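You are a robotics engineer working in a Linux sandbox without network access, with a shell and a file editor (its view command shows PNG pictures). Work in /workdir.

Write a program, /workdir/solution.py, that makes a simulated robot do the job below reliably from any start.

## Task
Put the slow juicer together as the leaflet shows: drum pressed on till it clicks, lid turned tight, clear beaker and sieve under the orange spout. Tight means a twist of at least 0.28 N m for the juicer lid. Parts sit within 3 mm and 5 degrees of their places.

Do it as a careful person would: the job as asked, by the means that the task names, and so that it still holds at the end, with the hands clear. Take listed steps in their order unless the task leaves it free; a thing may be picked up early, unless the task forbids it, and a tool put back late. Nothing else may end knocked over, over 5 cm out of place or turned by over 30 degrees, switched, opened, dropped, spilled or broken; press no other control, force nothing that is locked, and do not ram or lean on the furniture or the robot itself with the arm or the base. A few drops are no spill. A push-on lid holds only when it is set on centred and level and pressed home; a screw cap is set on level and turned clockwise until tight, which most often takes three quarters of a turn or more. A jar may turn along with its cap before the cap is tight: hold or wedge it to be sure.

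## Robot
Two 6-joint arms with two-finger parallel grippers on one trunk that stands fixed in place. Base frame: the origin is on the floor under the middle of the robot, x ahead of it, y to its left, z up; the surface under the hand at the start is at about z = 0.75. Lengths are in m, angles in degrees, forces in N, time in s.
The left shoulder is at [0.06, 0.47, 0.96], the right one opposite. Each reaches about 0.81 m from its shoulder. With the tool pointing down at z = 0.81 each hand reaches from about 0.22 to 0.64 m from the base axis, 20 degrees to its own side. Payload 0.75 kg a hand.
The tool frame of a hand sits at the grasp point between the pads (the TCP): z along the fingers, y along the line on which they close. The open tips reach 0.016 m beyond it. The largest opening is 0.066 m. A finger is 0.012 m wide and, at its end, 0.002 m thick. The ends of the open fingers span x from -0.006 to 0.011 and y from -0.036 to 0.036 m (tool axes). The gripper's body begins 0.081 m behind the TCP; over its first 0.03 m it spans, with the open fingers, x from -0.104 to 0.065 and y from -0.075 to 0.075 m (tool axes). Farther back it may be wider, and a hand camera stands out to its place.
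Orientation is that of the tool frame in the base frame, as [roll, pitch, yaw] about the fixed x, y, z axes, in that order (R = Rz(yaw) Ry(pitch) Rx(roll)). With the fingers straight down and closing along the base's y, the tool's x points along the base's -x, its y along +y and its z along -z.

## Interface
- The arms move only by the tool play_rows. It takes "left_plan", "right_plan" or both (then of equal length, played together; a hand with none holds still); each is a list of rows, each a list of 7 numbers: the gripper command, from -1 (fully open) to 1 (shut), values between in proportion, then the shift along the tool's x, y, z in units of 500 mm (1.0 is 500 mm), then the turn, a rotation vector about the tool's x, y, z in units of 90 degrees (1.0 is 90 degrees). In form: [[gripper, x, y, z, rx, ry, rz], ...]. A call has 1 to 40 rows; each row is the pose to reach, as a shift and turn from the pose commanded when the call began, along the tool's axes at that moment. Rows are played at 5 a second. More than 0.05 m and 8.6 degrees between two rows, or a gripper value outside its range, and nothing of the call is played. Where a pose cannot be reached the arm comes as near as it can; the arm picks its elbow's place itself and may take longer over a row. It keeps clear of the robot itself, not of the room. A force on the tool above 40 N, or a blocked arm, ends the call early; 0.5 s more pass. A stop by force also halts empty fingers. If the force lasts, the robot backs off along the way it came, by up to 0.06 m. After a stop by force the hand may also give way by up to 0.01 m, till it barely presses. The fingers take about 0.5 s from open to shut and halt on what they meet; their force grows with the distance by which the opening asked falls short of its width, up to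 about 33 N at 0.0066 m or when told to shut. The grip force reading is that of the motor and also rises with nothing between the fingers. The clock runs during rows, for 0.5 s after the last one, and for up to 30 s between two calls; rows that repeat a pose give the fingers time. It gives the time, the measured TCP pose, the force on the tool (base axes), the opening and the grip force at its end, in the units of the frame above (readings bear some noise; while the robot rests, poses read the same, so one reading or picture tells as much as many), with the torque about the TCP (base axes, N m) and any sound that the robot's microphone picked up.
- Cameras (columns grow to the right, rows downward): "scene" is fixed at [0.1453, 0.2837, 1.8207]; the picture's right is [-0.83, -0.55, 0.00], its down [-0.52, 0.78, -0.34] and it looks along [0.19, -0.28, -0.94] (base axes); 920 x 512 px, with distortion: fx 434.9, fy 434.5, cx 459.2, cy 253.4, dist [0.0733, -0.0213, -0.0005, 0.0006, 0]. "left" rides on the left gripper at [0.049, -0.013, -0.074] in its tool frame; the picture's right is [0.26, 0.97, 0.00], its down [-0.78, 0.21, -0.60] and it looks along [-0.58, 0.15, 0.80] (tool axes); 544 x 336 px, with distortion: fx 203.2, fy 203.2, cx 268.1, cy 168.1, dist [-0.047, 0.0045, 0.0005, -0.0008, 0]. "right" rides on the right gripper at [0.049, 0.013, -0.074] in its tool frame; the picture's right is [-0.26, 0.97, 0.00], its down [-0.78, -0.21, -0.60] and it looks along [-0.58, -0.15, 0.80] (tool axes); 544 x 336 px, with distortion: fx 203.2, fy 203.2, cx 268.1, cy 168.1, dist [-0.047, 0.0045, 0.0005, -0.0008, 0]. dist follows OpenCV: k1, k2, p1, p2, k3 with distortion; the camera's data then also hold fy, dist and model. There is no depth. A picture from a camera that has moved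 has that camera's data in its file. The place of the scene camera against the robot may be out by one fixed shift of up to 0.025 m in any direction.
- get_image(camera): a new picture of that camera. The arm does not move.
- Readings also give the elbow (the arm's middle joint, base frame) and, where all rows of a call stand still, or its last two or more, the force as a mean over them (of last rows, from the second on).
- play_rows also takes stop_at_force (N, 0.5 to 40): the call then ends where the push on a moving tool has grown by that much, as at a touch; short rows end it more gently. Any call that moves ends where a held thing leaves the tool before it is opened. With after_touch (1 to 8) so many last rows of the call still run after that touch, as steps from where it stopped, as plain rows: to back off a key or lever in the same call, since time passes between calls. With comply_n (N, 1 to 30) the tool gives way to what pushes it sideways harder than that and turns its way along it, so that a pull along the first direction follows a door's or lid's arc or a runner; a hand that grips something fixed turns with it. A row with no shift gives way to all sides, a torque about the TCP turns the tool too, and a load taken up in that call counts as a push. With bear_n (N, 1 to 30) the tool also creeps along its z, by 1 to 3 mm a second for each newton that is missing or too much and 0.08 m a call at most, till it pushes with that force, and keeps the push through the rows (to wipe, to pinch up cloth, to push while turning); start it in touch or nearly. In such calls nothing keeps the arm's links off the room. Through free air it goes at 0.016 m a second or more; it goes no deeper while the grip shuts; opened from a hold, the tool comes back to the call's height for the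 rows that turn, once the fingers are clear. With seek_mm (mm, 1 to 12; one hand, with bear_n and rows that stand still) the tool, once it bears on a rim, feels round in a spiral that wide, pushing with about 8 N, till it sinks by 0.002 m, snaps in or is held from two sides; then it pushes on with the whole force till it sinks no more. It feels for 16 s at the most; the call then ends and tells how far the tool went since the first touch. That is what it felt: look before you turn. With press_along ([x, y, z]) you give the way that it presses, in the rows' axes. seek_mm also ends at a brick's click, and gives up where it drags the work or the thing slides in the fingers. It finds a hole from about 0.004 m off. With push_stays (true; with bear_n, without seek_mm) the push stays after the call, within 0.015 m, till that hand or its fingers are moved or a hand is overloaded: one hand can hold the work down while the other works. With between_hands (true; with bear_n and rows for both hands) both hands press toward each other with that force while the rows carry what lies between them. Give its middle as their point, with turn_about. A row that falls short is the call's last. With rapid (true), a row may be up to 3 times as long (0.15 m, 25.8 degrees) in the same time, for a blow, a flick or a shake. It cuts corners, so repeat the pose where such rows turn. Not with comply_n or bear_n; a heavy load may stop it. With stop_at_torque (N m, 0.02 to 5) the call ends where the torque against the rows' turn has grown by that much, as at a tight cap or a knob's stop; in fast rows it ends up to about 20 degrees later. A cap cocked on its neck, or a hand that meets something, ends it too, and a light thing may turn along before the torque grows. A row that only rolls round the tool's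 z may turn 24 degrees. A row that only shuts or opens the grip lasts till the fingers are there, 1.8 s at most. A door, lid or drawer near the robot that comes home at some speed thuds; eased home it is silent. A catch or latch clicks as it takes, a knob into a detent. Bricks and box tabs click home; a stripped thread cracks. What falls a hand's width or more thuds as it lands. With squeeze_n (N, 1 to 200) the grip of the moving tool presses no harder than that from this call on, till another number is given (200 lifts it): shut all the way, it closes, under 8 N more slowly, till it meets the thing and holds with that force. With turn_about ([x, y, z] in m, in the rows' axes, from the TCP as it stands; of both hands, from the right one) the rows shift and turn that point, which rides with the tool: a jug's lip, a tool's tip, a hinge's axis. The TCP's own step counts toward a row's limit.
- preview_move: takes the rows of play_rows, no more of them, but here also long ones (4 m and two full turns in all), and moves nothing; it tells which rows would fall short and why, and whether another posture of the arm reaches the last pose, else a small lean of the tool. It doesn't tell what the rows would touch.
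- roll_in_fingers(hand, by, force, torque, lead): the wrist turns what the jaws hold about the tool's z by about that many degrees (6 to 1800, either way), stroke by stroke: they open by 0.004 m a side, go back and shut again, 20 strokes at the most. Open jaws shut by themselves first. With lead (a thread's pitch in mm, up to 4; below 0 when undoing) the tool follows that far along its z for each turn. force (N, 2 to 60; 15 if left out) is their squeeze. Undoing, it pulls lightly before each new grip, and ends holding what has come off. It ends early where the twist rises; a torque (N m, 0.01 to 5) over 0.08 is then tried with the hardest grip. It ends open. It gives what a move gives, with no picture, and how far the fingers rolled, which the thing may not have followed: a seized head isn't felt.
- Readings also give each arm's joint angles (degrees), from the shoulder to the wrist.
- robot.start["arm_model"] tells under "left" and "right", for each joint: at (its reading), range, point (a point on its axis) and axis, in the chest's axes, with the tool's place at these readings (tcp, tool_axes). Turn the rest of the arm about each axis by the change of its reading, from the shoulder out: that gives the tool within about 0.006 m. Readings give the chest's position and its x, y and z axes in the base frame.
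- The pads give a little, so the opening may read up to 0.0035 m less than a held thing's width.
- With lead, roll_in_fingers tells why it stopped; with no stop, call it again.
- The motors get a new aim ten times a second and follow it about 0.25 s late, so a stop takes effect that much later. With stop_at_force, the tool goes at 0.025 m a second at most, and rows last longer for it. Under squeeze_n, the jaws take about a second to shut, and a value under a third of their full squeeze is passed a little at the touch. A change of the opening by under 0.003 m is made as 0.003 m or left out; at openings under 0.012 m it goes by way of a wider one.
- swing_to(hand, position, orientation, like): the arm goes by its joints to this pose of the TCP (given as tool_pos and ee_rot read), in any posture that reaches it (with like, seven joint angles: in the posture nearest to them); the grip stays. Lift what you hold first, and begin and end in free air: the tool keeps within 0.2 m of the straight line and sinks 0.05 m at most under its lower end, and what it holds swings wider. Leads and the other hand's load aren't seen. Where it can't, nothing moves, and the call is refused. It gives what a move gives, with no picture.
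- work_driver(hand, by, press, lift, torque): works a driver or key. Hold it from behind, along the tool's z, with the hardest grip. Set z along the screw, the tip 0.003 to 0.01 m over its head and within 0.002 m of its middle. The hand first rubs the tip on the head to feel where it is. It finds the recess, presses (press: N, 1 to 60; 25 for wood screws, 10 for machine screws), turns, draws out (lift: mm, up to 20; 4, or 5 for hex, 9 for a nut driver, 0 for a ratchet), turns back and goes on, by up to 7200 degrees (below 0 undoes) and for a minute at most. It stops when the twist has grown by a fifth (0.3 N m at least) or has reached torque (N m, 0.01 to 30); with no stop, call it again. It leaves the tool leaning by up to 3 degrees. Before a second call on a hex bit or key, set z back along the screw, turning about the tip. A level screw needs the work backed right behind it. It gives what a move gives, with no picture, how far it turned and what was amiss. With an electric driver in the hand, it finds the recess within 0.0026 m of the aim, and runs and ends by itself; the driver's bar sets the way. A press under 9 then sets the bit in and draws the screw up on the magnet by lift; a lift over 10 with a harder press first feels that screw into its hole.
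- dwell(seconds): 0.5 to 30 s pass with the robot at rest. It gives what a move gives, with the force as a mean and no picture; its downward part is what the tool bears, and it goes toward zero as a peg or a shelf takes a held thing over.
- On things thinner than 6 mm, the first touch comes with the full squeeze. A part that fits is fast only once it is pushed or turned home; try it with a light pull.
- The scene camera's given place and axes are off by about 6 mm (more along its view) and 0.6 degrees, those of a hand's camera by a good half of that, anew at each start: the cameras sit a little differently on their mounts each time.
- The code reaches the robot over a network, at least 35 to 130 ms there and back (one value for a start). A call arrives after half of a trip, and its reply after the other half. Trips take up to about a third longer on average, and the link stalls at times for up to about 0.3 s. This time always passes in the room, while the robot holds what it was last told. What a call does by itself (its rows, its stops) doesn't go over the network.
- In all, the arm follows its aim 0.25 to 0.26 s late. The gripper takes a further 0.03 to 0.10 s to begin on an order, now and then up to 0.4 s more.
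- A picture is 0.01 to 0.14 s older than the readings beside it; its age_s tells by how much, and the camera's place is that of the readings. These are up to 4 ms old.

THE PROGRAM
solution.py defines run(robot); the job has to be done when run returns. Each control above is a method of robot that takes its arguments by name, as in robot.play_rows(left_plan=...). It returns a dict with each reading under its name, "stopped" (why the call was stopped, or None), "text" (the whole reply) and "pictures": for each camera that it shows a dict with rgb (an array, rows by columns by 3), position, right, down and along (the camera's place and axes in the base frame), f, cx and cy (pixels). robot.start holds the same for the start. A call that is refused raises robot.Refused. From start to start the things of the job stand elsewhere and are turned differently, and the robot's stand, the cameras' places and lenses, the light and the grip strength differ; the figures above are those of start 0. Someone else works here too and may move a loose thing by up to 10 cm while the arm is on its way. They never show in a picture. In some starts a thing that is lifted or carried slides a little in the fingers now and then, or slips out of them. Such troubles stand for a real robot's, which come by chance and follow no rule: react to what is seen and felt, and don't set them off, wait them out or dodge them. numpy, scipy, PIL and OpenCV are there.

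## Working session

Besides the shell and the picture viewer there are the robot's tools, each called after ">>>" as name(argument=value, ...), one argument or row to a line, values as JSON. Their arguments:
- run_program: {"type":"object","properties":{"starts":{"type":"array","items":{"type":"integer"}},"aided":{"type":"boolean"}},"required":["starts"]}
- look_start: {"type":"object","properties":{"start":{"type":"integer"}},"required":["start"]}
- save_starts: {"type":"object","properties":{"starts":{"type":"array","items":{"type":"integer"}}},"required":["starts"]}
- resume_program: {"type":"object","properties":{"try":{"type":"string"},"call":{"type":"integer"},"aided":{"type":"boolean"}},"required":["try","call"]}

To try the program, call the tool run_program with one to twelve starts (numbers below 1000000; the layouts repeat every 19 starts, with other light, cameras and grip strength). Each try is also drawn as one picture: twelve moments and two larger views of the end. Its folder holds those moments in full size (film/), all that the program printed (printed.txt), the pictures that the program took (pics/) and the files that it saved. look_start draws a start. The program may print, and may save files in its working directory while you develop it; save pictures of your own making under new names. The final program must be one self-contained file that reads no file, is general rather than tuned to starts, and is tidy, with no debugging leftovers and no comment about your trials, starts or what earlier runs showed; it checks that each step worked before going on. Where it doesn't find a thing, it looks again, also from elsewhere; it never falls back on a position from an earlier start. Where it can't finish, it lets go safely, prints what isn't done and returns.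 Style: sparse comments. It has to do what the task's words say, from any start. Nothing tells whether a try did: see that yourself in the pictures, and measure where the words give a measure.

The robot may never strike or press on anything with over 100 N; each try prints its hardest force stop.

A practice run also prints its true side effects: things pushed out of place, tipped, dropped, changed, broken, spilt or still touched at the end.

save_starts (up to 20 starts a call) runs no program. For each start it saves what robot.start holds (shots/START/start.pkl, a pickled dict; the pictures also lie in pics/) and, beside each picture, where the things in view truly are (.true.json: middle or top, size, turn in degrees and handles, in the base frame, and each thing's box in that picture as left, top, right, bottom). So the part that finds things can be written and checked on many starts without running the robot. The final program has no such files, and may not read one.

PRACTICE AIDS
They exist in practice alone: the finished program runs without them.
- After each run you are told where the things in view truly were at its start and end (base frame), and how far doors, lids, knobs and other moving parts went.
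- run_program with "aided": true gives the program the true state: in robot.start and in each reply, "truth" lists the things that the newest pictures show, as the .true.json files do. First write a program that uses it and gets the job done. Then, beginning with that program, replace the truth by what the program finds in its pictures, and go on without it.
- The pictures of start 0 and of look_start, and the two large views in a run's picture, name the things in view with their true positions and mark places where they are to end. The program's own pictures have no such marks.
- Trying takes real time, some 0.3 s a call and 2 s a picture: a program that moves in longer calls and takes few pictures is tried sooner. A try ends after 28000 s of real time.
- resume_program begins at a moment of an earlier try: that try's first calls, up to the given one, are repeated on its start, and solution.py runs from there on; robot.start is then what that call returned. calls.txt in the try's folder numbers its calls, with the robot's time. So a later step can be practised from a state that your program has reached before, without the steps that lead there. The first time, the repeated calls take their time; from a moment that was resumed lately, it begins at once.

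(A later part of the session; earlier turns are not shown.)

View /workdir/view/m.png

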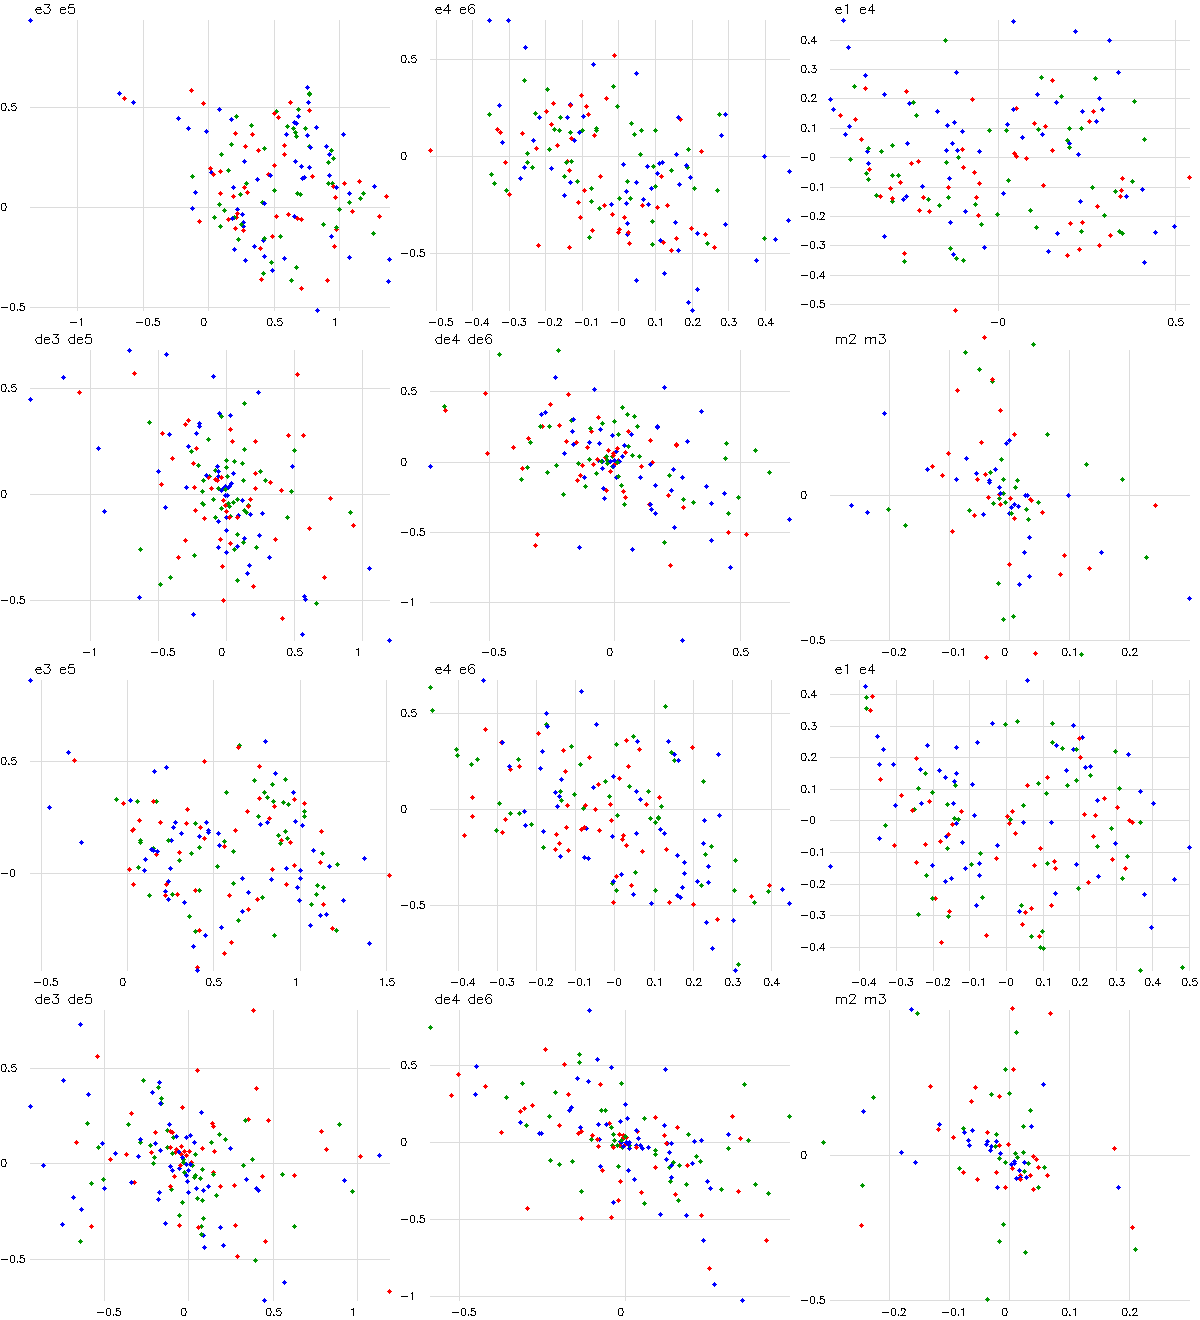

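```bash
cd /workdir && ls -la . src tools runs && wc -l src/* tools/*.py && cat src/10_geometry.py src/20_shape.py src/25_parts.py
```

```text
.:
total 92
drwxr-xr-x  9 agent agent  4096 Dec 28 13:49 .
drwxr-xr-x 22 root  root   4096 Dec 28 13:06 ..
drwxr-xr-x  2 agent agent  4096 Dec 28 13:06 pics
drwxr-xr-x 15 agent agent  4096 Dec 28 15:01 runs
drwxr-xr-x 21 agent agent  4096 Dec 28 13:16 shots
-rw-r--r--  1 agent agent 49716 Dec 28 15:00 solution.py
drwxr-xr-x  2 agent agent  4096 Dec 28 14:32 src
drwxr-xr-x  3 agent agent  4096 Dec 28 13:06 start0
drwxr-xr-x  2 agent agent  4096 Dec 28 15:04 tools
drwxr-xr-x  2 agent agent  4096 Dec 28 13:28 view

runs:
total 60
drwxr-xr-x 15 agent agent 4096 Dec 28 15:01 .
drwxr-xr-x  9 agent agent 4096 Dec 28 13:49 ..
drwxr-xr-x  4 agent agent 4096 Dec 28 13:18 002_start0
drwxr-xr-x  4 agent agent 4096 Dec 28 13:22 003_start8
drwxr-xr-x  4 agent agent 4096 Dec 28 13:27 004_start8
drwxr-xr-x  4 agent agent 4096 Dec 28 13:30 005_start11
drwxr-xr-x  4 agent agent 4096 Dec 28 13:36 006_start8
drwxr-xr-x  4 agent agent 4096 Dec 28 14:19 007_start10
drwxr-xr-x  4 agent agent 4096 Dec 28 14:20 008_start10
drwxr-xr-x  4 agent agent 4096 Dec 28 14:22 009_start10
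drwxr-xr-x  4 agent agent 4096 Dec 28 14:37 010_start5
drwxr-xr-x  4 agent agent 4096 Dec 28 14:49 011_start5
drwxr-xr-x  4 agent agent 4096 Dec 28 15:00 012_start5
drwxr-xr-x  4 agent agent 4096 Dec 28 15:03 013_start5
drwxr-xr-x  4 agent agent 4096 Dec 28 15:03 013_start8

src:
total 68
drwxr-xr-x 2 agent agent  4096 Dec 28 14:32 .
drwxr-xr-x 9 agent agent  4096 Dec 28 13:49 ..
-rw-r--r-- 1 agent agent  1672 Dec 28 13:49 10_geometry.py
-rw-r--r-- 1 agent agent  4732 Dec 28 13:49 20_shape.py
-rw-r--r-- 1 agent agent  4249 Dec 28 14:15 25_parts.py
-rw-r--r-- 1 agent agent  3768 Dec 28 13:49 30_view.py
-rw-r--r-- 1 agent agent  6692 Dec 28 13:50 40_belief.py
-rw-r--r-- 1 agent agent 10394 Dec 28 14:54 50_arm.py
-rw-r--r-- 1 agent agent  3268 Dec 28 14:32 60_room.py
-rw-r--r-- 1 agent agent  9256 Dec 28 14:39 80_job.py

tools:
total 192
drwxr-xr-x 2 agent agent 4096 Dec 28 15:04 .
drwxr-xr-x 9 agent agent 4096 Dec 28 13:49 ..
-rw-r--r-- 1 agent agent 9677 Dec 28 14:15 b1.pkl
-rw-r--r-- 1 agent agent 1745 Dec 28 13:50 b1.py
-rw-r--r-- 1 agent agent  843 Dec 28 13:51 b2.py
-rw-r--r-- 1 agent agent 1632 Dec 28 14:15 b3.py
-rw-r--r-- 1 agent agent 5227 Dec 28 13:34 base.py
-rw-r--r-- 1 agent agent  545 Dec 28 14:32 build.py
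-rw-r--r-- 1 agent agent 6150 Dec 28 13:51 bundle.py
-rw-r--r-- 1 agent agent 3128 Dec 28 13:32 cal0.py
-rw-r--r-- 1 agent agent 3247 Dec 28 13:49 core.py
-rw-r--r-- 1 agent agent 4964 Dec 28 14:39 dbg.py
-rw-r--r-- 1 agent agent 2861 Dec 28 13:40 dev.py
-rw-r--r-- 1 agent agent 1212 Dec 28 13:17 e1.py
-rw-r--r-- 1 agent agent 1211 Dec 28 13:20 e2.py
-rw-r--r-- 1 agent agent 1832 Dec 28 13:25 e3.py
-rw-r--r-- 1 agent agent  640 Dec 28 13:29 e4.py
-rw-r--r-- 1 agent agent 1507 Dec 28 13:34 e5.py
-rw-r--r-- 1 agent agent  440 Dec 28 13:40 fing.npy
-rw-r--r-- 1 agent agent 1440 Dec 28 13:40 fing.py
-rw-r--r-- 1 agent agent  344 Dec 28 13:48 fing2.npy
-rw-r--r-- 1 agent agent  874 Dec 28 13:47 fing2.py
-rw-r--r-- 1 agent agent 1781 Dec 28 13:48 fing3.py
-rw-r--r-- 1 agent agent  627 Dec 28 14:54 k1.py
-rw-r--r-- 1 agent agent  490 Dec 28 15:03 k2.py
-rw-r--r-- 1 agent agent 1153 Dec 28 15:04 k3.py
-rw-r--r-- 1 agent agent 1165 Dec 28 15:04 k4.py
-rw-r--r-- 1 agent agent 3853 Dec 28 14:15 models.txt
-rw-r--r-- 1 agent agent 1010 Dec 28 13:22 mont.py
-rw-r--r-- 1 agent agent 2256 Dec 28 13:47 mounts.npy
-rw-r--r-- 1 agent agent 1952 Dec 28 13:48 mounts2.npy
-rw-r--r-- 1 agent agent  927 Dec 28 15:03 plot.py
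-rw-r--r-- 1 agent agent 1184 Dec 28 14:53 pm.py
-rw-r--r-- 1 agent agent  545 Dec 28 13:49 t1.py
-rw-r--r-- 1 agent agent 1413 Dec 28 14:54 tape.py
-rw-r--r-- 1 agent agent 6662 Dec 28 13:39 vis.py
-rw-r--r-- 1 agent agent 1243 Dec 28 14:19 x1.py
-rw-r--r-- 1 agent agent 1508 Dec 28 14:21 x2.py
-rw-r--r-- 1 agent agent 6774 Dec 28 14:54 x3.py
-rw-r--r-- 1 agent agent  719 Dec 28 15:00 x4.py
-rw-r--r-- 1 agent agent  594 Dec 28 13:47 zoom.py
    68 src/10_geometry.py
    92 src/20_shape.py
    52 src/25_parts.py
    66 src/30_view.py
   134 src/40_belief.py
   229 src/50_arm.py
    73 src/60_room.py
   175 src/80_job.py
    29 tools/b1.py
    14 tools/b2.py
    24 tools/b3.py
    99 tools/base.py
     9 tools/build.py
   103 tools/bundle.py
    39 tools/cal0.py
    49 tools/core.py
    84 tools/dbg.py
    52 tools/dev.py
    25 tools/e1.py
    24 tools/e2.py
    31 tools/e3.py
    13 tools/e4.py
    29 tools/e5.py
    21 tools/fing.py
    18 tools/fing2.py
    30 tools/fing3.py
    11 tools/k1.py
     8 tools/k2.py
    16 tools/k3.py
    15 tools/k4.py
    16 tools/mont.py
    11 tools/plot.py
    20 tools/pm.py
     9 tools/t1.py
    25 tools/tape.py
   105 tools/vis.py
    20 tools/x1.py
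    19 tools/x2.py
   105 tools/x3.py
    13 tools/x4.py
    10 tools/zoom.py
  1985 total
"""Puts the slow juicer together with two soft arms, guided by edge models of its parts."""
import cv2
import numpy as np
from scipy.spatial import ConvexHull
from scipy.spatial.transform import Rotation

MM, DEG = 0.001, np.pi / 180
TABLE = 0.75
UP = np.array([0.0, 0.0, 1.0])
norm = np.linalg.norm


# ---------------------------------------------------------------- poses

def pose(p=(0, 0, 0), R=np.eye(3)):
    T = np.eye(4)
    T[:3, :3], T[:3, 3] = R, p
    return T


def turn(axis, degrees):
    c, s, R = np.cos(degrees * DEG), np.sin(degrees * DEG), np.eye(3)
    i, j = {'x': (1, 2), 'y': (2, 0), 'z': (0, 1)}[axis]
    R[i, i], R[i, j], R[j, i], R[j, j] = c, -s, s, c
    return R


def apply(T, X):
    return np.asarray(X) @ T[:3, :3].T + T[:3, 3]


def inv(T):
    return pose(-T[:3, :3].T @ T[:3, 3], T[:3, :3].T)


def step(d):
    """The pose of a shift and a rotation vector."""
    return pose(d[:3], Rotation.from_rotvec(d[3:]).as_matrix())


def gap(A, B):
    """The shift and rotation vector that lead from A to B, in A's axes."""
    D = inv(A) @ B
    return np.r_[D[:3, 3], Rotation.from_matrix(D[:3, :3]).as_rotvec()]


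def adjoint(T):
    A = np.zeros((6, 6))
    A[:3, :3] = A[3:, 3:] = T[:3, :3]
    A[:3, 3:] = np.cross(T[:3, 3], T[:3, :3].T).T
    return A


def shifted(T, d):
    return pose(T[:3, 3] + d, T[:3, :3])


def spread(side, along, tilt, spin):
    """Standard deviations of a pose, given in mm and degrees."""
    return np.r_[np.array([side, side, along]) * MM, np.array([tilt, tilt, spin]) * DEG]


def lean(T):
    return np.arccos(np.clip(T[2, 2], -1, 1)) / DEG


def bearing(v):
    return np.arctan2(v[1], v[0]) / DEG


# ---------------------------------------------------------------- shapes (mm, from the middle of the foot)

STEP, DARK, ORANGE, TEAL = range(4)


def ring(r, z, kind=STEP, at=(0, 0), span=(0, 360), face=0):
    """A circular edge; with face 1 (-1) only where its wall turns to (from) the eye."""
    count = int(np.clip(r * (span[1] - span[0]) * DEG / 2, 8, 80))
    a = (span[0] + (span[1] - span[0]) * (np.arange(count) + .5) / count) * DEG
    out = np.c_[np.cos(a), np.sin(a), 0 * a]
    return r * out + [*at, z], np.cross(UP, out), face * out, kind


def line(a, b, kind=STEP, face=(0, 0, 0)):
    a, b = np.array(a, float), np.array(b, float)
    count = int(np.clip(norm(b - a) / 2, 3, 40))
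    share = (np.arange(count)[:, None] + .5) / count
    return a + (b - a) * share, np.tile((b - a) / norm(b - a), (count, 1)), np.tile(face, (count, 1)), kind


def outline(x, y, r, z, kind=STEP, face=0):
    """The edges of a rectangle with rounded corners."""
    edges = []
    for quarter in range(4):
        R, (a, b) = turn('z', 90 * quarter), (y, x) if quarter % 2 else (x, y)
        edges.append(line(R @ [a, r - b, z], R @ [a, b - r, z], kind, face * R[:, 0]))
        edges.append(ring(r, z, kind, (R @ [a - r, b - r, 0])[:2], (90 * quarter, 90 * quarter + 90), face))
    return edges


def box(xs, ys, zs):
    return np.array([(x, y, z) for x in xs for y in ys for z in zs], float)


class Shape:
    """Edges, round walls whose outline shows, and the round and flat bodies that hide what lies behind."""

    def __init__(self, edges, walls=(), solids=(), blocks=()):
        self.points = np.vstack([e[0] for e in edges]) * MM
        self.tangents = np.vstack([e[1] for e in edges])
        self.faces = np.vstack([e[2] for e in edges])
        self.kinds = np.concatenate([np.full(len(e[0]), e[3]) for e in edges])
        self.groups = np.concatenate([np.full(len(e[0]), g) for g, e in enumerate(edges)])
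        rows = []
        for g, (r0, z0, r1, z1) in enumerate(walls):
            points, tangents, _, _ = line((r0, 0, z0), (r1, 0, z1))
            rows += [(p[0] * MM, p[2] * MM, t[0], t[2], len(edges) + g) for p, t in zip(points, tangents)]
        self.walls = np.array(rows).reshape(-1, 5)
        self.cones = np.array([(*a, *b) for s in solids for a, b in zip(s, s[1:])], float).reshape(-1, 4) * MM
        self.cones[:, 3] += 1e-6 * (self.cones[:, 3] == self.cones[:, 1])
        self.blocks = [ConvexHull(np.array(b) * MM).equations for b in blocks]
        extent = np.vstack([self.points] + [np.array(b) * MM for b in blocks])
        self.middle = (extent.min(0) + extent.max(0)) / 2
        self.radius = norm(extent - self.middle, axis=1).max() + 5 * MM

    def edges(self, eye):
        """Points, tangents, kinds (below 0: not to be seen) and groups of the edges, as seen from eye."""
        turned = ((eye - self.points) * self.faces).sum(1) < 0
        parts = [(self.points, self.tangents, np.where(turned, -1, self.kinds), self.groups)]
        r, z, dr, dz, group = self.walls.T
        cos = (dz * r - dr * (z - eye[2])) / (dz * np.hypot(*eye[:2]) + 1e-12)
        for side in (1, -1):
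            a = np.arctan2(eye[1], eye[0]) + side * np.arccos(np.clip(cos, -1, 1))
            parts.append((np.c_[r * np.cos(a), r * np.sin(a), z], np.c_[dr * np.cos(a), dr * np.sin(a), dz] * side,
                          np.where(abs(cos) < .9, STEP, -1), group.astype(int)))
        return [np.concatenate(column) for column in zip(*parts)]

    def hides(self, eye, X):
        """Which of the points X this body hides from eye."""
        hidden = np.zeros(len(X), bool)
        length = norm(X - eye, axis=1)
        near = norm(np.cross(X - eye, self.middle - eye), axis=1) < self.radius * length
        if not near.any():
            return hidden
        ray, end, hit = X[near] - eye, 1 - 1.5 * MM / length[near], False
        r0, z0, r1, z1 = self.cones.T[:, :, None]
        slope = (r1 - r0) / (z1 - z0)
        start, grow = r0 - .3 * MM + slope * (eye[2] - z0), slope * ray[:, 2]
        a, b = (ray[:, :2] ** 2).sum(1) - grow ** 2, ray[:, :2] @ eye[:2] - start * grow
        square = b * b - a * (eye[:2] @ eye[:2] - start ** 2)
        for side in (1, -1):
            t = (side * np.sqrt(np.maximum(square, 0)) - b) / a
            z = eye[2] + t * ray[:, 2]
            hit = hit | ((square > 0) & (t > 0) & (t < end) & ((z - z0) * (z - z1) < 0)).any(0)
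        for planes in self.blocks:
            rate = ray @ planes[:, :3].T + 1e-12
            t = -(planes[:, :3] @ eye + planes[:, 3] + .2 * MM) / rate
            hit = hit | (np.where(rate < 0, t, 0).max(1) < np.minimum(np.where(rate > 0, t, 1).min(1), end))
        hidden[near] = hit
        return hidden


def finger(side):
    flip = np.array([1, side, 1])
    edges = [((8.7, .1, 16), (-1.1, 0, 15.8)), ((9.2, .4, 13.3), (18.8, 6.2, -38)), ((-2, .25, 13.3), (-23.1, 6, -46.2)),
             ((8.4, 1.3, 17), (12.6, 10, -3.3)), ((.5, 2.4, -7.2), (-12.8, 6.1, -44.2)), ((3.2, 2.3, -6), (10.4, 6.2, -43))]
    blade = [(8.7, .1, 16), (-1.1, 0, 15.8), (8.7, 2, 16), (-1.1, 2, 15.8), (18.8, 6.2, -38), (17.5, 19, -23.6),
             (-32.5, 8.6, -73), (-32.5, 22, -73), (15, 8.6, -62), (18, 26, -42)]
    root = [(15.5 + 12.5 * np.cos(a), y, -49.5 + 12.5 * np.sin(a)) for a in np.arange(12) * 30 * DEG for y in (7.5, 28.5)]
    return Shape([line(a * flip, b * flip) for a, b in edges],
                 blocks=[blade * flip, root * flip, box((-30, 20), (8.6, 28), (-58, -85)) * flip])


FINGERS = {side: finger(side) for side in (1, -1)}
TRAY = Shape(outline(105.2, 150.2, 13.6, 10.3, TEAL, -1) + outline(104.7, 149.8, 13.6, 3.9, TEAL, 1))
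BASE = Shape(outline(59.4, 134.4, 22.2, 11.4, face=-1) + outline(59.4, 134.4, 22.2, 2.8, face=1)
             + [ring(53.8, 12.3, face=1)]
             + [ring(r, z, span=span, face=face) for span in ((-65, 65), (115, 245))
                for r, z, face in ((47.7, 109.5, -1), (43.7, 109.5, 1), (47.7, 100.3, 1), (43.7, 100.3, -1))]
             + [ring(r, 16.3, at=(0, y)) for r in (31.5, 31.5) for y in (95.3, -95.3)],
             [(54.2, 14, 49.7, 97), (5.8, 104, 5.8, 124)], [[(53.5, 12), (49, 99), (0, 99)]],
             [box((-56, 56), (-128, 128), (2, 10))])
CLEAR = Shape([ring(29.5, 64), ring(27.4, 64), ring(29.2, 0, face=1)]
              + [ring(29.6, z, ORANGE) for z in (52.9, 36.8, 20.8)], [(29.6, 3, 29.6, 61)])
BLACK = Shape([ring(29.2, 64), ring(27, 64), ring(29.1, 1.4)], [(29.2, 3, 29.2, 61)],
              [[(0, 3), (27.3, 3), (27.3, 63), (29, 63), (29, 0)]])
SIEVE = Shape([ring(29.3, 31.1), ring(24.9, 31.1), ring(23.4, 14.4, face=-1), ring(16.9, 3.2, face=-1),
               ring(29.2, 21.2, face=1)], [], [[(0, 1), (19, 1), (23, 14), (25, 30), (29, 30), (25, 16), (20, 0)]])
SEAL = Shape([ring(17, 9.9), ring(10.1, 9.9), ring(17, 0.8), ring(10.1, 0.8)], [(17, 1, 17, 9)],
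             [[(10.3, 0), (10.3, 9.3), (16.8, 9.3), (16.8, 0)]])
DRUM = Shape([ring(42.5, 50.2), ring(43.1, 36.9, DARK), ring(43.1, 22.8, DARK), ring(43.2, 1.5, face=1),
              ring(41.1, 0.4, face=-1), ring(7.7, 14)]
             + [line((x, -46, z), (x, -81.7, z)) for x in (-12.9, 12.9) for z in (0.6, 19.5)]
             + [line((x, -81.7, 0.6), (x, -81.7, 19.5)) for x in (-12.9, 12.9)]
             + [line((-6.6, y, 16.7), (6.6, y, 16.7)) for y in (83.8, 76.7)]
             + [line((x, y, 1), (x, y, 16.7)) for x in (-6.6, 6.6) for y in (83.8, 76.7)],
             [(42.9, 3, 42.9, 47)], [], [box((-12, 12), (-79, -43), (1.5, 18.5)), box((-8, 8), (80, 84), (2, 13))])
CAGE = Shape([ring(r, z) for r in (37.4, 34.6) for z in (55, 43.7)]
             + [ring(r, z) for r in (37.6, 34.1) for z in (6.7, 0.1)], [],
             [[(35, low), (35, high), (37, high), (37, low)] for low, high in ((43.5, 54.5), (.5, 5.5))])
STRAINER = Shape([ring(32.9, 64.8), ring(28.9, 64.9), ring(27.6, 51.8, face=-1), ring(31.5, 52.5, face=1),
                  ring(24.1, 11), ring(22.3, 0.4, face=1)], [(24.1, 10, 30, 48)],
                 [[(20, 0), (29.3, 51), (29.3, 64), (32.5, 64), (31.5, 51), (29.5, 50), (22, 0)]])
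AUGER = Shape([ring(6.9, 67.5), ring(18.7, 43.4), ring(21.9, 34), ring(16.1, 0.2, face=1)],
              [(6.8, 57, 6.8, 66), (8.8, 52, 18.3, 44)], [[(0, 67), (6.5, 67), (6.5, 54), (19, 42), (15, 0)]])
LID = Shape([ring(21.7, 84.8), ring(22.8, 38, face=1), ring(40.1, 37.9), ring(46.4, 31, face=-1),
             ring(47.6, 1.5, face=1), ring(46.7, 8.2, face=1)], [(23, 44, 23, 81), (47, 10, 47, 28)])
CONE = Shape([ring(31, 34), ring(28.8, 33.9), ring(16.8, 15.1), ring(16.9, 0.5), ring(30.9, 24.4, face=1),
              ring(19.4, 1.3, face=1)], [(30.9, 25, 30.9, 33)],
             [[(17, 0), (17, 13.5), (29.2, 25), (29.2, 33), (30.7, 33), (30.7, 24), (19, 12), (19, 0)]])
PUSHER = Shape([ring(13.3, 70.4, face=-1), ring(20.5, 39.8), ring(15.9, 1.2)], [(13.8, 48, 13.8, 67), (15.3, 2, 15.3, 32)],
               [[(0, 68.5), (13.5, 68.5), (13.5, 45), (20, 39), (15.5, 35), (15.5, 0)]])
```

```bash
cd /workdir && cat src/30_view.py src/40_belief.py
```

```text
# ---------------------------------------------------------------- pictures

class View:
    """A picture, with its lens and the camera's pose T."""
    CHANNELS = np.array([[.33, .7, -.35], [.45, -.7, -.35], [.22, 0, .7]], np.float32)

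    def __init__(self, picture):
        self.rgb = np.asarray(picture['rgb'])
        self.image = cv2.GaussianBlur(self.rgb.astype(np.float32), (0, 0), .6) @ self.CHANNELS
        self.focus = np.array([picture['f'], picture.get('fy', picture['f'])])
        self.centre = np.array([picture['cx'], picture['cy']])
        self.distortion = picture.get('dist', np.zeros(5))
        self.size = np.array(self.rgb.shape[1::-1])
        axes = np.c_[picture['right'], picture['down'], picture['along']]
        self.T = self.told = pose(picture['position'], Rotation.from_matrix(axes).as_matrix())

    def project(self, X):
        x = apply(inv(self.T), X)
        flat = x[..., :2] / np.maximum(x[..., 2:], MM)
        r = np.minimum((flat ** 2).sum(-1, keepdims=True), 4)
        k1, k2, p1, p2 = self.distortion[:4]
        return self.centre + self.focus * (flat * (1 + k1 * r + k2 * r * r + 2 * flat @ [[p2], [p1]]) + r * [p2, p1])

    def inside(self, uv, margin=3):
        return ((uv > margin) & (uv < self.size - 1 - margin)).all(-1)

    def trace(self, shape, T, bodies, spacing=3):
        """The edge points of a shape that no body hides: index, place, pixel, normal, kind and group."""
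        eye = self.T[:3, 3]
        points, tangents, kinds, groups = shape.edges(apply(inv(T), eye))
        X = apply(T, points)
        uv = self.project(X)
        i = np.flatnonzero((kinds >= 0) & self.inside(uv) & ((X - eye) @ self.T[:3, 2] > .02))
        i = i[np.unique(np.c_[groups[i], uv[i] // spacing], axis=0, return_index=True)[1]]
        for body, place in bodies:
            back = inv(place)
            i = i[~body.hides(apply(back, eye), apply(back, X[i]))]
        normals = (self.project(X[i] + .1 * MM * tangents[i] @ T[:3, :3].T) - uv[i])[:, ::-1] * [1, -1]
        return i, X[i], uv[i], normals / norm(normals, axis=1, keepdims=True), kinds[i], groups[i]

    def lever(self, X, normals):
        """Pixels along the normals for each unit of a twist about the origin."""
        uv = self.project(X)
        rate = np.stack([((self.project(X + 1e-5 * e) - uv) * normals).sum(1) for e in np.eye(3)], 1) / 1e-5
        return np.c_[rate, np.cross(X, rate)]

    def marks(self, uv, normals, kinds, reach):
        """Offsets and strengths of the likeliest edges along each normal."""
        offsets = np.arange(-reach - 2, reach + 2.1, .5)
        spots = uv[:, None] + offsets[:, None] * normals[:, None]
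        aside = normals[:, None, ::-1] * [1.2, -1.2]
        strip = sum(cv2.remap(self.image, (spots + k * aside).astype(np.float32), None, cv2.INTER_LINEAR,
                              borderMode=cv2.BORDER_REPLICATE) for k in (-1, 0, 1)) / 3
        flanks = (strip[:, :-6] + strip[:, 6:]) / 2
        rise, dip = strip[:, 4:-2] - strip[:, 2:-4], flanks - strip[:, 3:-3]
        tint = strip[..., 1] / (strip[..., 0] + 20)
        teal = abs(tint[:, 4:-2] - tint[:, 2:-4]) * (flanks[..., 0] + 20)
        signal = np.choose(kinds[:, None], [norm(rise, axis=2), dip[..., 0], dip @ [.15, -1, .6], teal])
        a, b, c = signal[:, :-2], signal[:, 1:-1], signal[:, 2:]
        places = offsets[4:-4] + np.clip(.25 * (a - c) / np.minimum(a - 2 * b + c, -1e-6), -.5, .5)
        power = (b / (25 + flanks[:, 1:-1, 0]) ** .7) ** 2
        strengths = np.where((b > a) & (b >= c) & (b > 0), power / (power + .13 ** 2), 0)
        best = np.argsort(-strengths, axis=1)[:, :int(np.clip(reach * .8, 3, 10))]
        return np.take_along_axis(places, best, 1), np.take_along_axis(strengths, best, 1)


# ---------------------------------------------------------------- what is known, and how well

class Frame:
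    """A pose T in its parent's axes, whose error is a block of the belief's covariance."""

    def __init__(self, belief, T, sigma, parent=None, shape=None):
        self.T, self.parent, self.shape = T, parent, shape
        self.columns = belief.add(self, sigma)

    def world(self):
        return self.parent.world() @ self.T if self.parent else self.T

    def sway(self, size):
        """The twist of this frame about the origin for each unit of error."""
        J = self.parent.sway(size) if self.parent else np.zeros((6, size))
        J[:, self.columns] += adjoint(self.world())
        return J

    def correct(self, error):
        self.T = self.T @ step(error)


class Belief:
    """A Kalman filter over all frames, fed with the edges in pictures."""
    MODEL_ERROR = spread(.15, .15, .1, .1)

    def __init__(self):
        self.frames, self.P = [], np.zeros((0, 0))
        self.random = np.random.default_rng(0)

    def add(self, frame, sigma):
        columns = slice(len(self.P), len(self.P) + len(sigma))
        self.P = np.pad(self.P, (0, len(sigma)))
        self.P[columns, columns] = np.diag(np.square(sigma))
        self.frames.append(frame)
        return columns

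    def loosen(self, frame, sigma, keep=1.0):
        self.P[frame.columns] *= keep
        self.P[:, frame.columns] *= keep
        self.P[frame.columns, frame.columns] += np.diag(np.square(sigma))

    def put(self, frame, T, sigma, parent=None):
        frame.T, frame.parent = T, parent
        self.loosen(frame, sigma, 0)

    def relative(self, frame, other):
        """The error of a frame against another, in its own axes, for each unit of error."""
        size = len(self.P)
        return adjoint(inv(frame.world())) @ (frame.sway(size) - (other.sway(size) if other else 0))

    def attach(self, frame, parent):
        A = np.eye(len(self.P))
        A[frame.columns] = self.relative(frame, parent)
        self.P = A @ self.P @ A.T
        frame.T, frame.parent = inv(parent.world()) @ frame.world() if parent else frame.world(), parent

    def doubt(self, frame, other):
        H = self.relative(frame, other)
        return np.sqrt(np.diag(H @ self.P @ H.T))

    def bodies(self):
        return [(f.shape, f.world()) for f in self.frames if f.shape and f.T is not None]

    def fit(self, view, camera, things, least=0.0):
        """Aligns the things' edges with the picture. Gives each thing's count of edge points and the
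        share of them that was found; learns nothing if the first thing's share is under least."""
        size, before = len(self.P), [f.T for f in self.frames]
        values, vectors = np.linalg.eigh(self.P)
        root = vectors * np.sqrt(np.maximum(values, 0))
        _, gains, ways = np.linalg.svd(np.vstack([self.relative(t, camera) for t in things]) @ root, full_matrices=False)
        basis = root @ ways[gains > 2e-6].T
        rank = basis.shape[1]
        z = np.zeros(rank + 6 * len(things))
        for stage in range(4):
            view.T, bodies = camera.world(), self.bodies()
            traces = [view.trace(t.shape, t.world(), bodies) for t in things]
            owner = np.concatenate([np.full(len(trace[0]), k) for k, trace in enumerate(traces)])
            _, X, uv, normals, kinds, groups = (np.concatenate(column) for column in zip(*traces))
            if (owner == 0).sum() < 12:
                found = np.zeros(len(owner))
                break
            levers, D = view.lever(X, normals), np.zeros((len(X), len(z)))
            for k, thing in enumerate(things):
                own = levers[owner == k] @ adjoint(thing.world())
                D[owner == k, :rank] = own @ self.relative(thing, camera) @ basis
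                D[owner == k, rank + 6 * k:rank + 6 * k + 6] = own * self.MODEL_ERROR
            width = np.percentile(norm(D, axis=1), 90) / (1, 4, np.inf, np.inf)[stage]
            places, strengths = view.marks(uv, normals, kinds, int(np.clip(3 * width + 3, 3, 60)))
            places += (D[:, :rank] @ z[:rank])[:, None]
            z, found = self.align(D, places, strengths, z, width, (1, .25, 0, 0)[stage])
            member = np.unique(1000 * owner + groups)[:, None] == 1000 * owner + groups
            sums, weight = member @ (D * found[:, None]) * 2, 2 * member @ found + 1 / .25 ** 2
            information = np.eye(len(z)) + 2 * (D.T * found) @ D - (sums.T / weight) @ sums
            seen = nearest(places, strengths, D @ z, 1.0)[0]
            if stage > 1:
                z = np.linalg.solve(information, 2 * D.T @ (found * seen) - (sums.T / weight) @ (2 * member @ (found * seen)))
            for frame, T in zip(self.frames, before):
                frame.T = T
                if T is not None:
                    frame.correct((basis @ z[:rank])[frame.columns])
        result = [(int((owner == k).sum()), found[owner == k].sum() / max(1, (owner == k).sum())) for k in range(len(things))]
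        if result[0][1] > least:
            self.P = self.P - basis @ (np.eye(rank) - np.linalg.inv(information)[:rank, :rank]) @ basis.T
        else:
            for frame, T in zip(self.frames, before):
                frame.T = T
        view.T = camera.world()
        return result

    def align(self, D, places, strengths, start, width, scatter):
        """The errors, in standard deviations, that put most edge points on marks; tried from many starts."""
        Z = start[None]
        if scatter and width > .7:
            Z = start + scatter * self.random.normal(size=(1200, len(start))) * self.random.uniform(.3, 1.4, (1200, 1))
            few = self.random.permutation(len(D))[:150]
            scores = nearest(places[few], strengths[few], Z @ D[few].T, max(1.2, width / 4))[1].sum(1)
            Z = np.vstack([start, Z[np.argsort(-scores)[:24]]])
        for blur in np.geomspace(max(1.2, width / 4), .9, 8):
            seen, found = nearest(places, strengths, Z @ D.T, blur)
            weighted = D.T * found[:, None] / blur ** 2
            Z = np.linalg.solve(np.eye(len(start)) + weighted @ D, weighted @ seen[..., None])[..., 0]
        found = nearest(places, strengths, Z @ D.T, 1.0)[1]
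        best = np.argmax(found.sum(1) - (Z ** 2).sum(1) / 2)
        return Z[best], found[best]


def nearest(places, strengths, expected, blur):
    """For each edge point the mark that best fits the expected offset, and how well."""
    fits = strengths * np.exp(-.5 * ((places - expected[..., None]) / blur) ** 2)
    best = fits.argmax(-1)
    return places[np.arange(len(places)), best], np.take_along_axis(fits, best[..., None], -1)[..., 0]
```

```bash
cd /workdir && cat src/50_arm.py
```

```text
# ---------------------------------------------------------------- arms

UPPER, FORE, PALM = .3058, .3, .1997
CRANK = np.array([0, 11.23, -11.23, 0, 0, 0])
LIMITS = np.array([(-170, 170), (-88, 78), (-5, 160), (-165, 165), (-100, 120), (-165, 165)])
GIVE = np.array([.66, .24, .22, .8, 1.2, 2.3])  # degrees for each N m
OPEN = 66 * MM
PINCH = np.array([3.8, 0, 12]) * MM


class Trouble(Exception):
    """A step that did not work out."""


def chain(q):
    """The tool's pose in the shoulder's axes, and each joint's twist."""
    T, twists = np.eye(4), []
    for angle, axis, length in zip(q, 'zyyzyz', (0, UPPER, FORE, 0, 0, PALM)):
        way = T[:3, 'xyz'.index(axis)]
        twists.append(np.r_[np.cross(T[:3, 3], way), way])
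        R = turn(axis, angle)
        T = T @ pose(R[:, 2] * length, R)
    return T, np.array(twists).T


def solve(T, near):
    """The joint angles, nearest to near, that give the tool this pose; None out of reach."""
    wrist = T[:3, 3] - T[:3, 2] * PALM
    span = norm(wrist)
    if not .1 < span < UPPER + FORE - MM:
        return None
    heading, slope = bearing(wrist), np.arccos(wrist[2] / span) / DEG
    upper = slope - np.arccos((UPPER ** 2 + span ** 2 - FORE ** 2) / (2 * UPPER * span)) / DEG
    fore = slope + np.arccos((FORE ** 2 + span ** 2 - UPPER ** 2) / (2 * FORE * span)) / DEG
    M = (turn('z', heading) @ turn('y', fore)).T @ T[:3, :3]
    options = [np.array([heading, upper, fore - upper, bearing(s * M[:2, 2]), s * np.arccos(np.clip(M[2, 2], -1, 1)) / DEG,
                         bearing(s * M[2, :2] * [-1, 1])]) for s in (1, -1)]
    return min(options, key=lambda q: norm(q - near))


def pointing(heading, tilt):
    """Tool axes with the fingers leaning from straight down toward a heading, the camera beneath them."""
    return turn('z', heading) @ turn('y', 180 - tilt)


class Joints(Frame):
    """The tool as the joint readings q place it; T holds the readings' offsets."""
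    q = None

    def world(self):
        return self.parent.world() @ chain(self.q + self.T)[0]

    def sway(self, size):
        J = self.parent.sway(size)
        J[:, self.columns] += adjoint(self.parent.world()) @ chain(self.q + self.T)[1] * DEG
        return J

    def correct(self, error):
        self.T = self.T + error


class Lag:
    """How far the command has to lead each soft joint: a filter on its sag and its friction."""

    def __init__(self):
        self.x = np.array([(0, .25), (-.8, .65), (-.5, .4), (0, .08), (-.1, .08), (0, .08)])
        self.doubt = np.array([(.1, .1), (.4, .25), (.3, .15), (.1, .04), (.15, .04), (.1, .04)])
        self.P = np.array([np.diag(d ** 2) for d in self.doubt])

    @staticmethod
    def terms(q, way):
        upper, fore = np.sin(q[1] * DEG), np.sin((q[1] + q[2]) * DEG)
        load = np.array([1, upper + .6 * fore + .05, .9 * fore + .1, 1, 1, 1])
        return np.c_[load, way * (.3 + .7 * abs(load))]

    def lead(self, q, way):
        return (self.terms(q, way) * self.x).sum(1)

    def age(self, degrees):
        self.P += np.array([np.diag(d ** 2) for d in self.doubt]) * min(.015 + degrees / 200, .3)

    def learn(self, q, way, error):
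        for j, h in enumerate(self.terms(q, way)):
            if way[j]:
                gain = self.P[j] @ h / (h @ self.P[j] @ h + (.1 if j < 3 else .25) ** 2)
                self.x[j] += gain * np.clip(error[j], -1.5, 1.5)
                self.P[j] -= np.outer(gain, h @ self.P[j])
        self.x[:, 1] = np.clip(self.x[:, 1], 0, 1.6)


class Arm:
    SLACK = spread(.6, .6, .15, .15)
    REACH = .592

    def __init__(self, robot, belief, name):
        self.robot, self.belief, self.name = robot, belief, name
        self.side = 1 if name == 'left' else -1
        start = robot.start
        self.shoulder = np.add(start['chest position'], start['arm_model'][name]['point'][1]).round(3)
        self.stand = Frame(belief, pose(self.shoulder), spread(3, 2, .6, .6))
        self.joints = Joints(belief, np.zeros(6), (1.5, 1.5, 1.5, 3.5, 3, 3.5), self.stand)
        self.hand = Frame(belief, np.eye(4), self.SLACK, self.joints)
        mount = inv(self.reading(start)) @ View(start['pictures'][name]).told
        self.camera = Frame(belief, mount, spread(2, 4, .22, .22), self.hand)
        self.fingers = [Frame(belief, np.eye(4), spread(.1, .1, .01, .01), self.hand, FINGERS[s]) for s in (1, -1)]
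        self.signs = np.array([-self.side, 1, 1, -self.side, 1, -self.side])
        self.lag, self.opening, self.load = Lag(), OPEN, None
        self.read(start)
        self.command, self.synced = self.joints.q, False

    def reading(self, reply):
        R = Rotation.from_euler('xyz', reply[self.name + '_ee_rot'], degrees=True).as_matrix()
        return pose(reply[self.name + '_tool_pos'], R)

    def read(self, reply):
        rough = np.delete(reply[self.name + '_joint angles'], 2) * self.signs + CRANK
        q = solve(shifted(self.reading(reply), -self.shoulder), rough)
        q = rough if q is None or norm(q - rough) > 4 else q
        keep = 1.0 if self.joints.q is None else np.exp(-norm(q - self.joints.q) / 40)
        self.joints.q, self.hand.T = q, step(keep * gap(np.eye(4), self.hand.T))
        self.belief.loosen(self.hand, self.SLACK * np.sqrt(1 - keep ** 2), keep)
        self.width, self.reply = reply[self.name + '_width'], reply
        self.force = np.array(reply[self.name + '_contact_force'])
        self.torque = np.array(reply[self.name + '_torque'])
        for finger, side in zip(self.fingers, (1, -1)):
            finger.T = pose((0, side * self.width / 2, 0))

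    @property
    def pose(self):
        return self.hand.world()

    def heading(self, point):
        return bearing(point - self.shoulder)

    def angles(self, T, near=None):
        """The readings at which the hand truly has this pose; None where it cannot."""
        near = self.joints.q * [1, 1, 1, .3, 1, .3] if near is None else near
        q = solve(inv(self.stand.world()) @ T @ inv(self.hand.T), near + self.joints.T)
        if q is None:
            return None
        q = q - self.joints.T
        return q if (q > LIMITS[:, 0]).all() and (q < LIMITS[:, 1]).all() else None

    def pose_at(self, q):
        return self.stand.world() @ chain(q + self.joints.T)[0] @ self.hand.T

    def within_reach(self, T):
        """The pose, drawn toward the shoulder as far as that is needed."""
        wrist = T[:3, 3] - T[:3, 2] * PALM - self.shoulder
        flat = np.hypot(*wrist[:2])
        return shifted(T, wrist * [1, 1, 0] * (min(np.sqrt(max(self.REACH ** 2 - wrist[2] ** 2, 0)), flat) / flat - 1))

    def jump(self, q):
        """Goes to joint readings by an absolute order, after which the command is known again."""
        q = q + self.lag.lead(q, 0)
        T = shifted(chain(q)[0], self.shoulder)
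        self.read(self.robot.swing_to(
            hand=self.name, position=T[:3, 3].tolist(), like=np.insert((q - CRANK) * self.signs, 2, 0).tolist(),
            orientation=Rotation.from_matrix(T[:3, :3]).as_euler('xyz', degrees=True).tolist()))
        self.command, self.synced = q, True

    def play(self, commands, **options):
        """Plays joint commands as rows, split where they are too long. False if the call was cut short."""
        path = [self.command]
        for q in commands:
            d = gap(chain(path[-1])[0], chain(q)[0])
            count = int(max(norm(d[:3]) / .036, norm(d[3:]) / DEG / 6, abs(q - path[-1]).max() / 9)) + 1
            path += list(np.linspace(path[-1], q, count + 1)[1:])
        grip = float(np.clip(1 - 2 * self.opening / OPEN, -1, 1))
        for first in range(1, len(path), 40):
            origin, part = chain(self.command)[0], path[first:first + 40]
            rows = [[grip, *(gap(origin, chain(q)[0]) / ([.5] * 3 + [np.pi / 2] * 3)).tolist()] for q in part]
            reply = self.robot.play_rows(**{self.name + '_plan': rows}, **options)
            self.read(reply)
            self.command = part[-1]
            if reply['stopped'] or 'now the measured' in reply['text'] or 'out of reach' in reply['text']:
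                self.command, self.synced = self.joints.q, False
                return False
        return True

    def follow(self, path, free=True, **options):
        """Goes through joint readings, leading each joint by what sag and friction hold it back."""
        start, end = self.joints.q, path[-1]
        moves = np.diff([start, *path], axis=0)
        ways = np.sign(moves) * (abs(moves) * len(path) > .04)
        commands = [q + self.lag.lead(q, way) for q, way in zip(path, ways)]
        done = self.play(commands + commands[-1:] * 2 + [end + self.lag.lead(end, 0)], **options)
        self.lag.age(norm((end - start)[:3]))
        if done and free:
            self.lag.learn(end, ways[-1], end - self.joints.q)
        return done

    def glide(self, *goals, pace=.012, **options):
        """Moves the hand along straight lines, by pace a row."""
        path, T, q = [], self.pose, self.joints.q
        for goal in goals:
            d = gap(T, goal)
            count = int(max(norm(d[:3]), norm(d[3:]) * .2) / pace) + 1
            for share in np.arange(1, count + 1) / count:
                q = self.angles(T @ step(d * share), q)
                if q is None:
                    raise Trouble(f'the {self.name} arm cannot reach')
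                path.append(q)
            T = goal
        return self.follow(path, **options)

    def settle(self, goal, within=.6 * MM, tries=4):
        for _ in range(tries):
            miss = goal[:3, 3] - self.pose[:3, 3]
            if norm(miss * [1, 1, .5]) < within:
                break
            self.glide(goal, pace=.004)

    def push(self, force, q, rows=8, **options):
        """Leads the joints beyond the readings q by as much as makes the hand exert this force."""
        T, twists = chain(q)
        end = q + self.lag.lead(q, 0) + GIVE * (twists.T @ np.r_[force, np.cross(T[:3, 3], force)])
        return self.play([*np.linspace(self.command, end, rows + 1)[1:], end, end], **options)

    def grip(self, opening, rows=4, **options):
        self.opening = opening
        self.play([self.command] * rows, **options)

    def look(self):
        view = View(self.robot.get_image(camera=self.name)['pictures'][self.name])
        view.camera, view.T = self.camera, self.camera.world()
        return view
```

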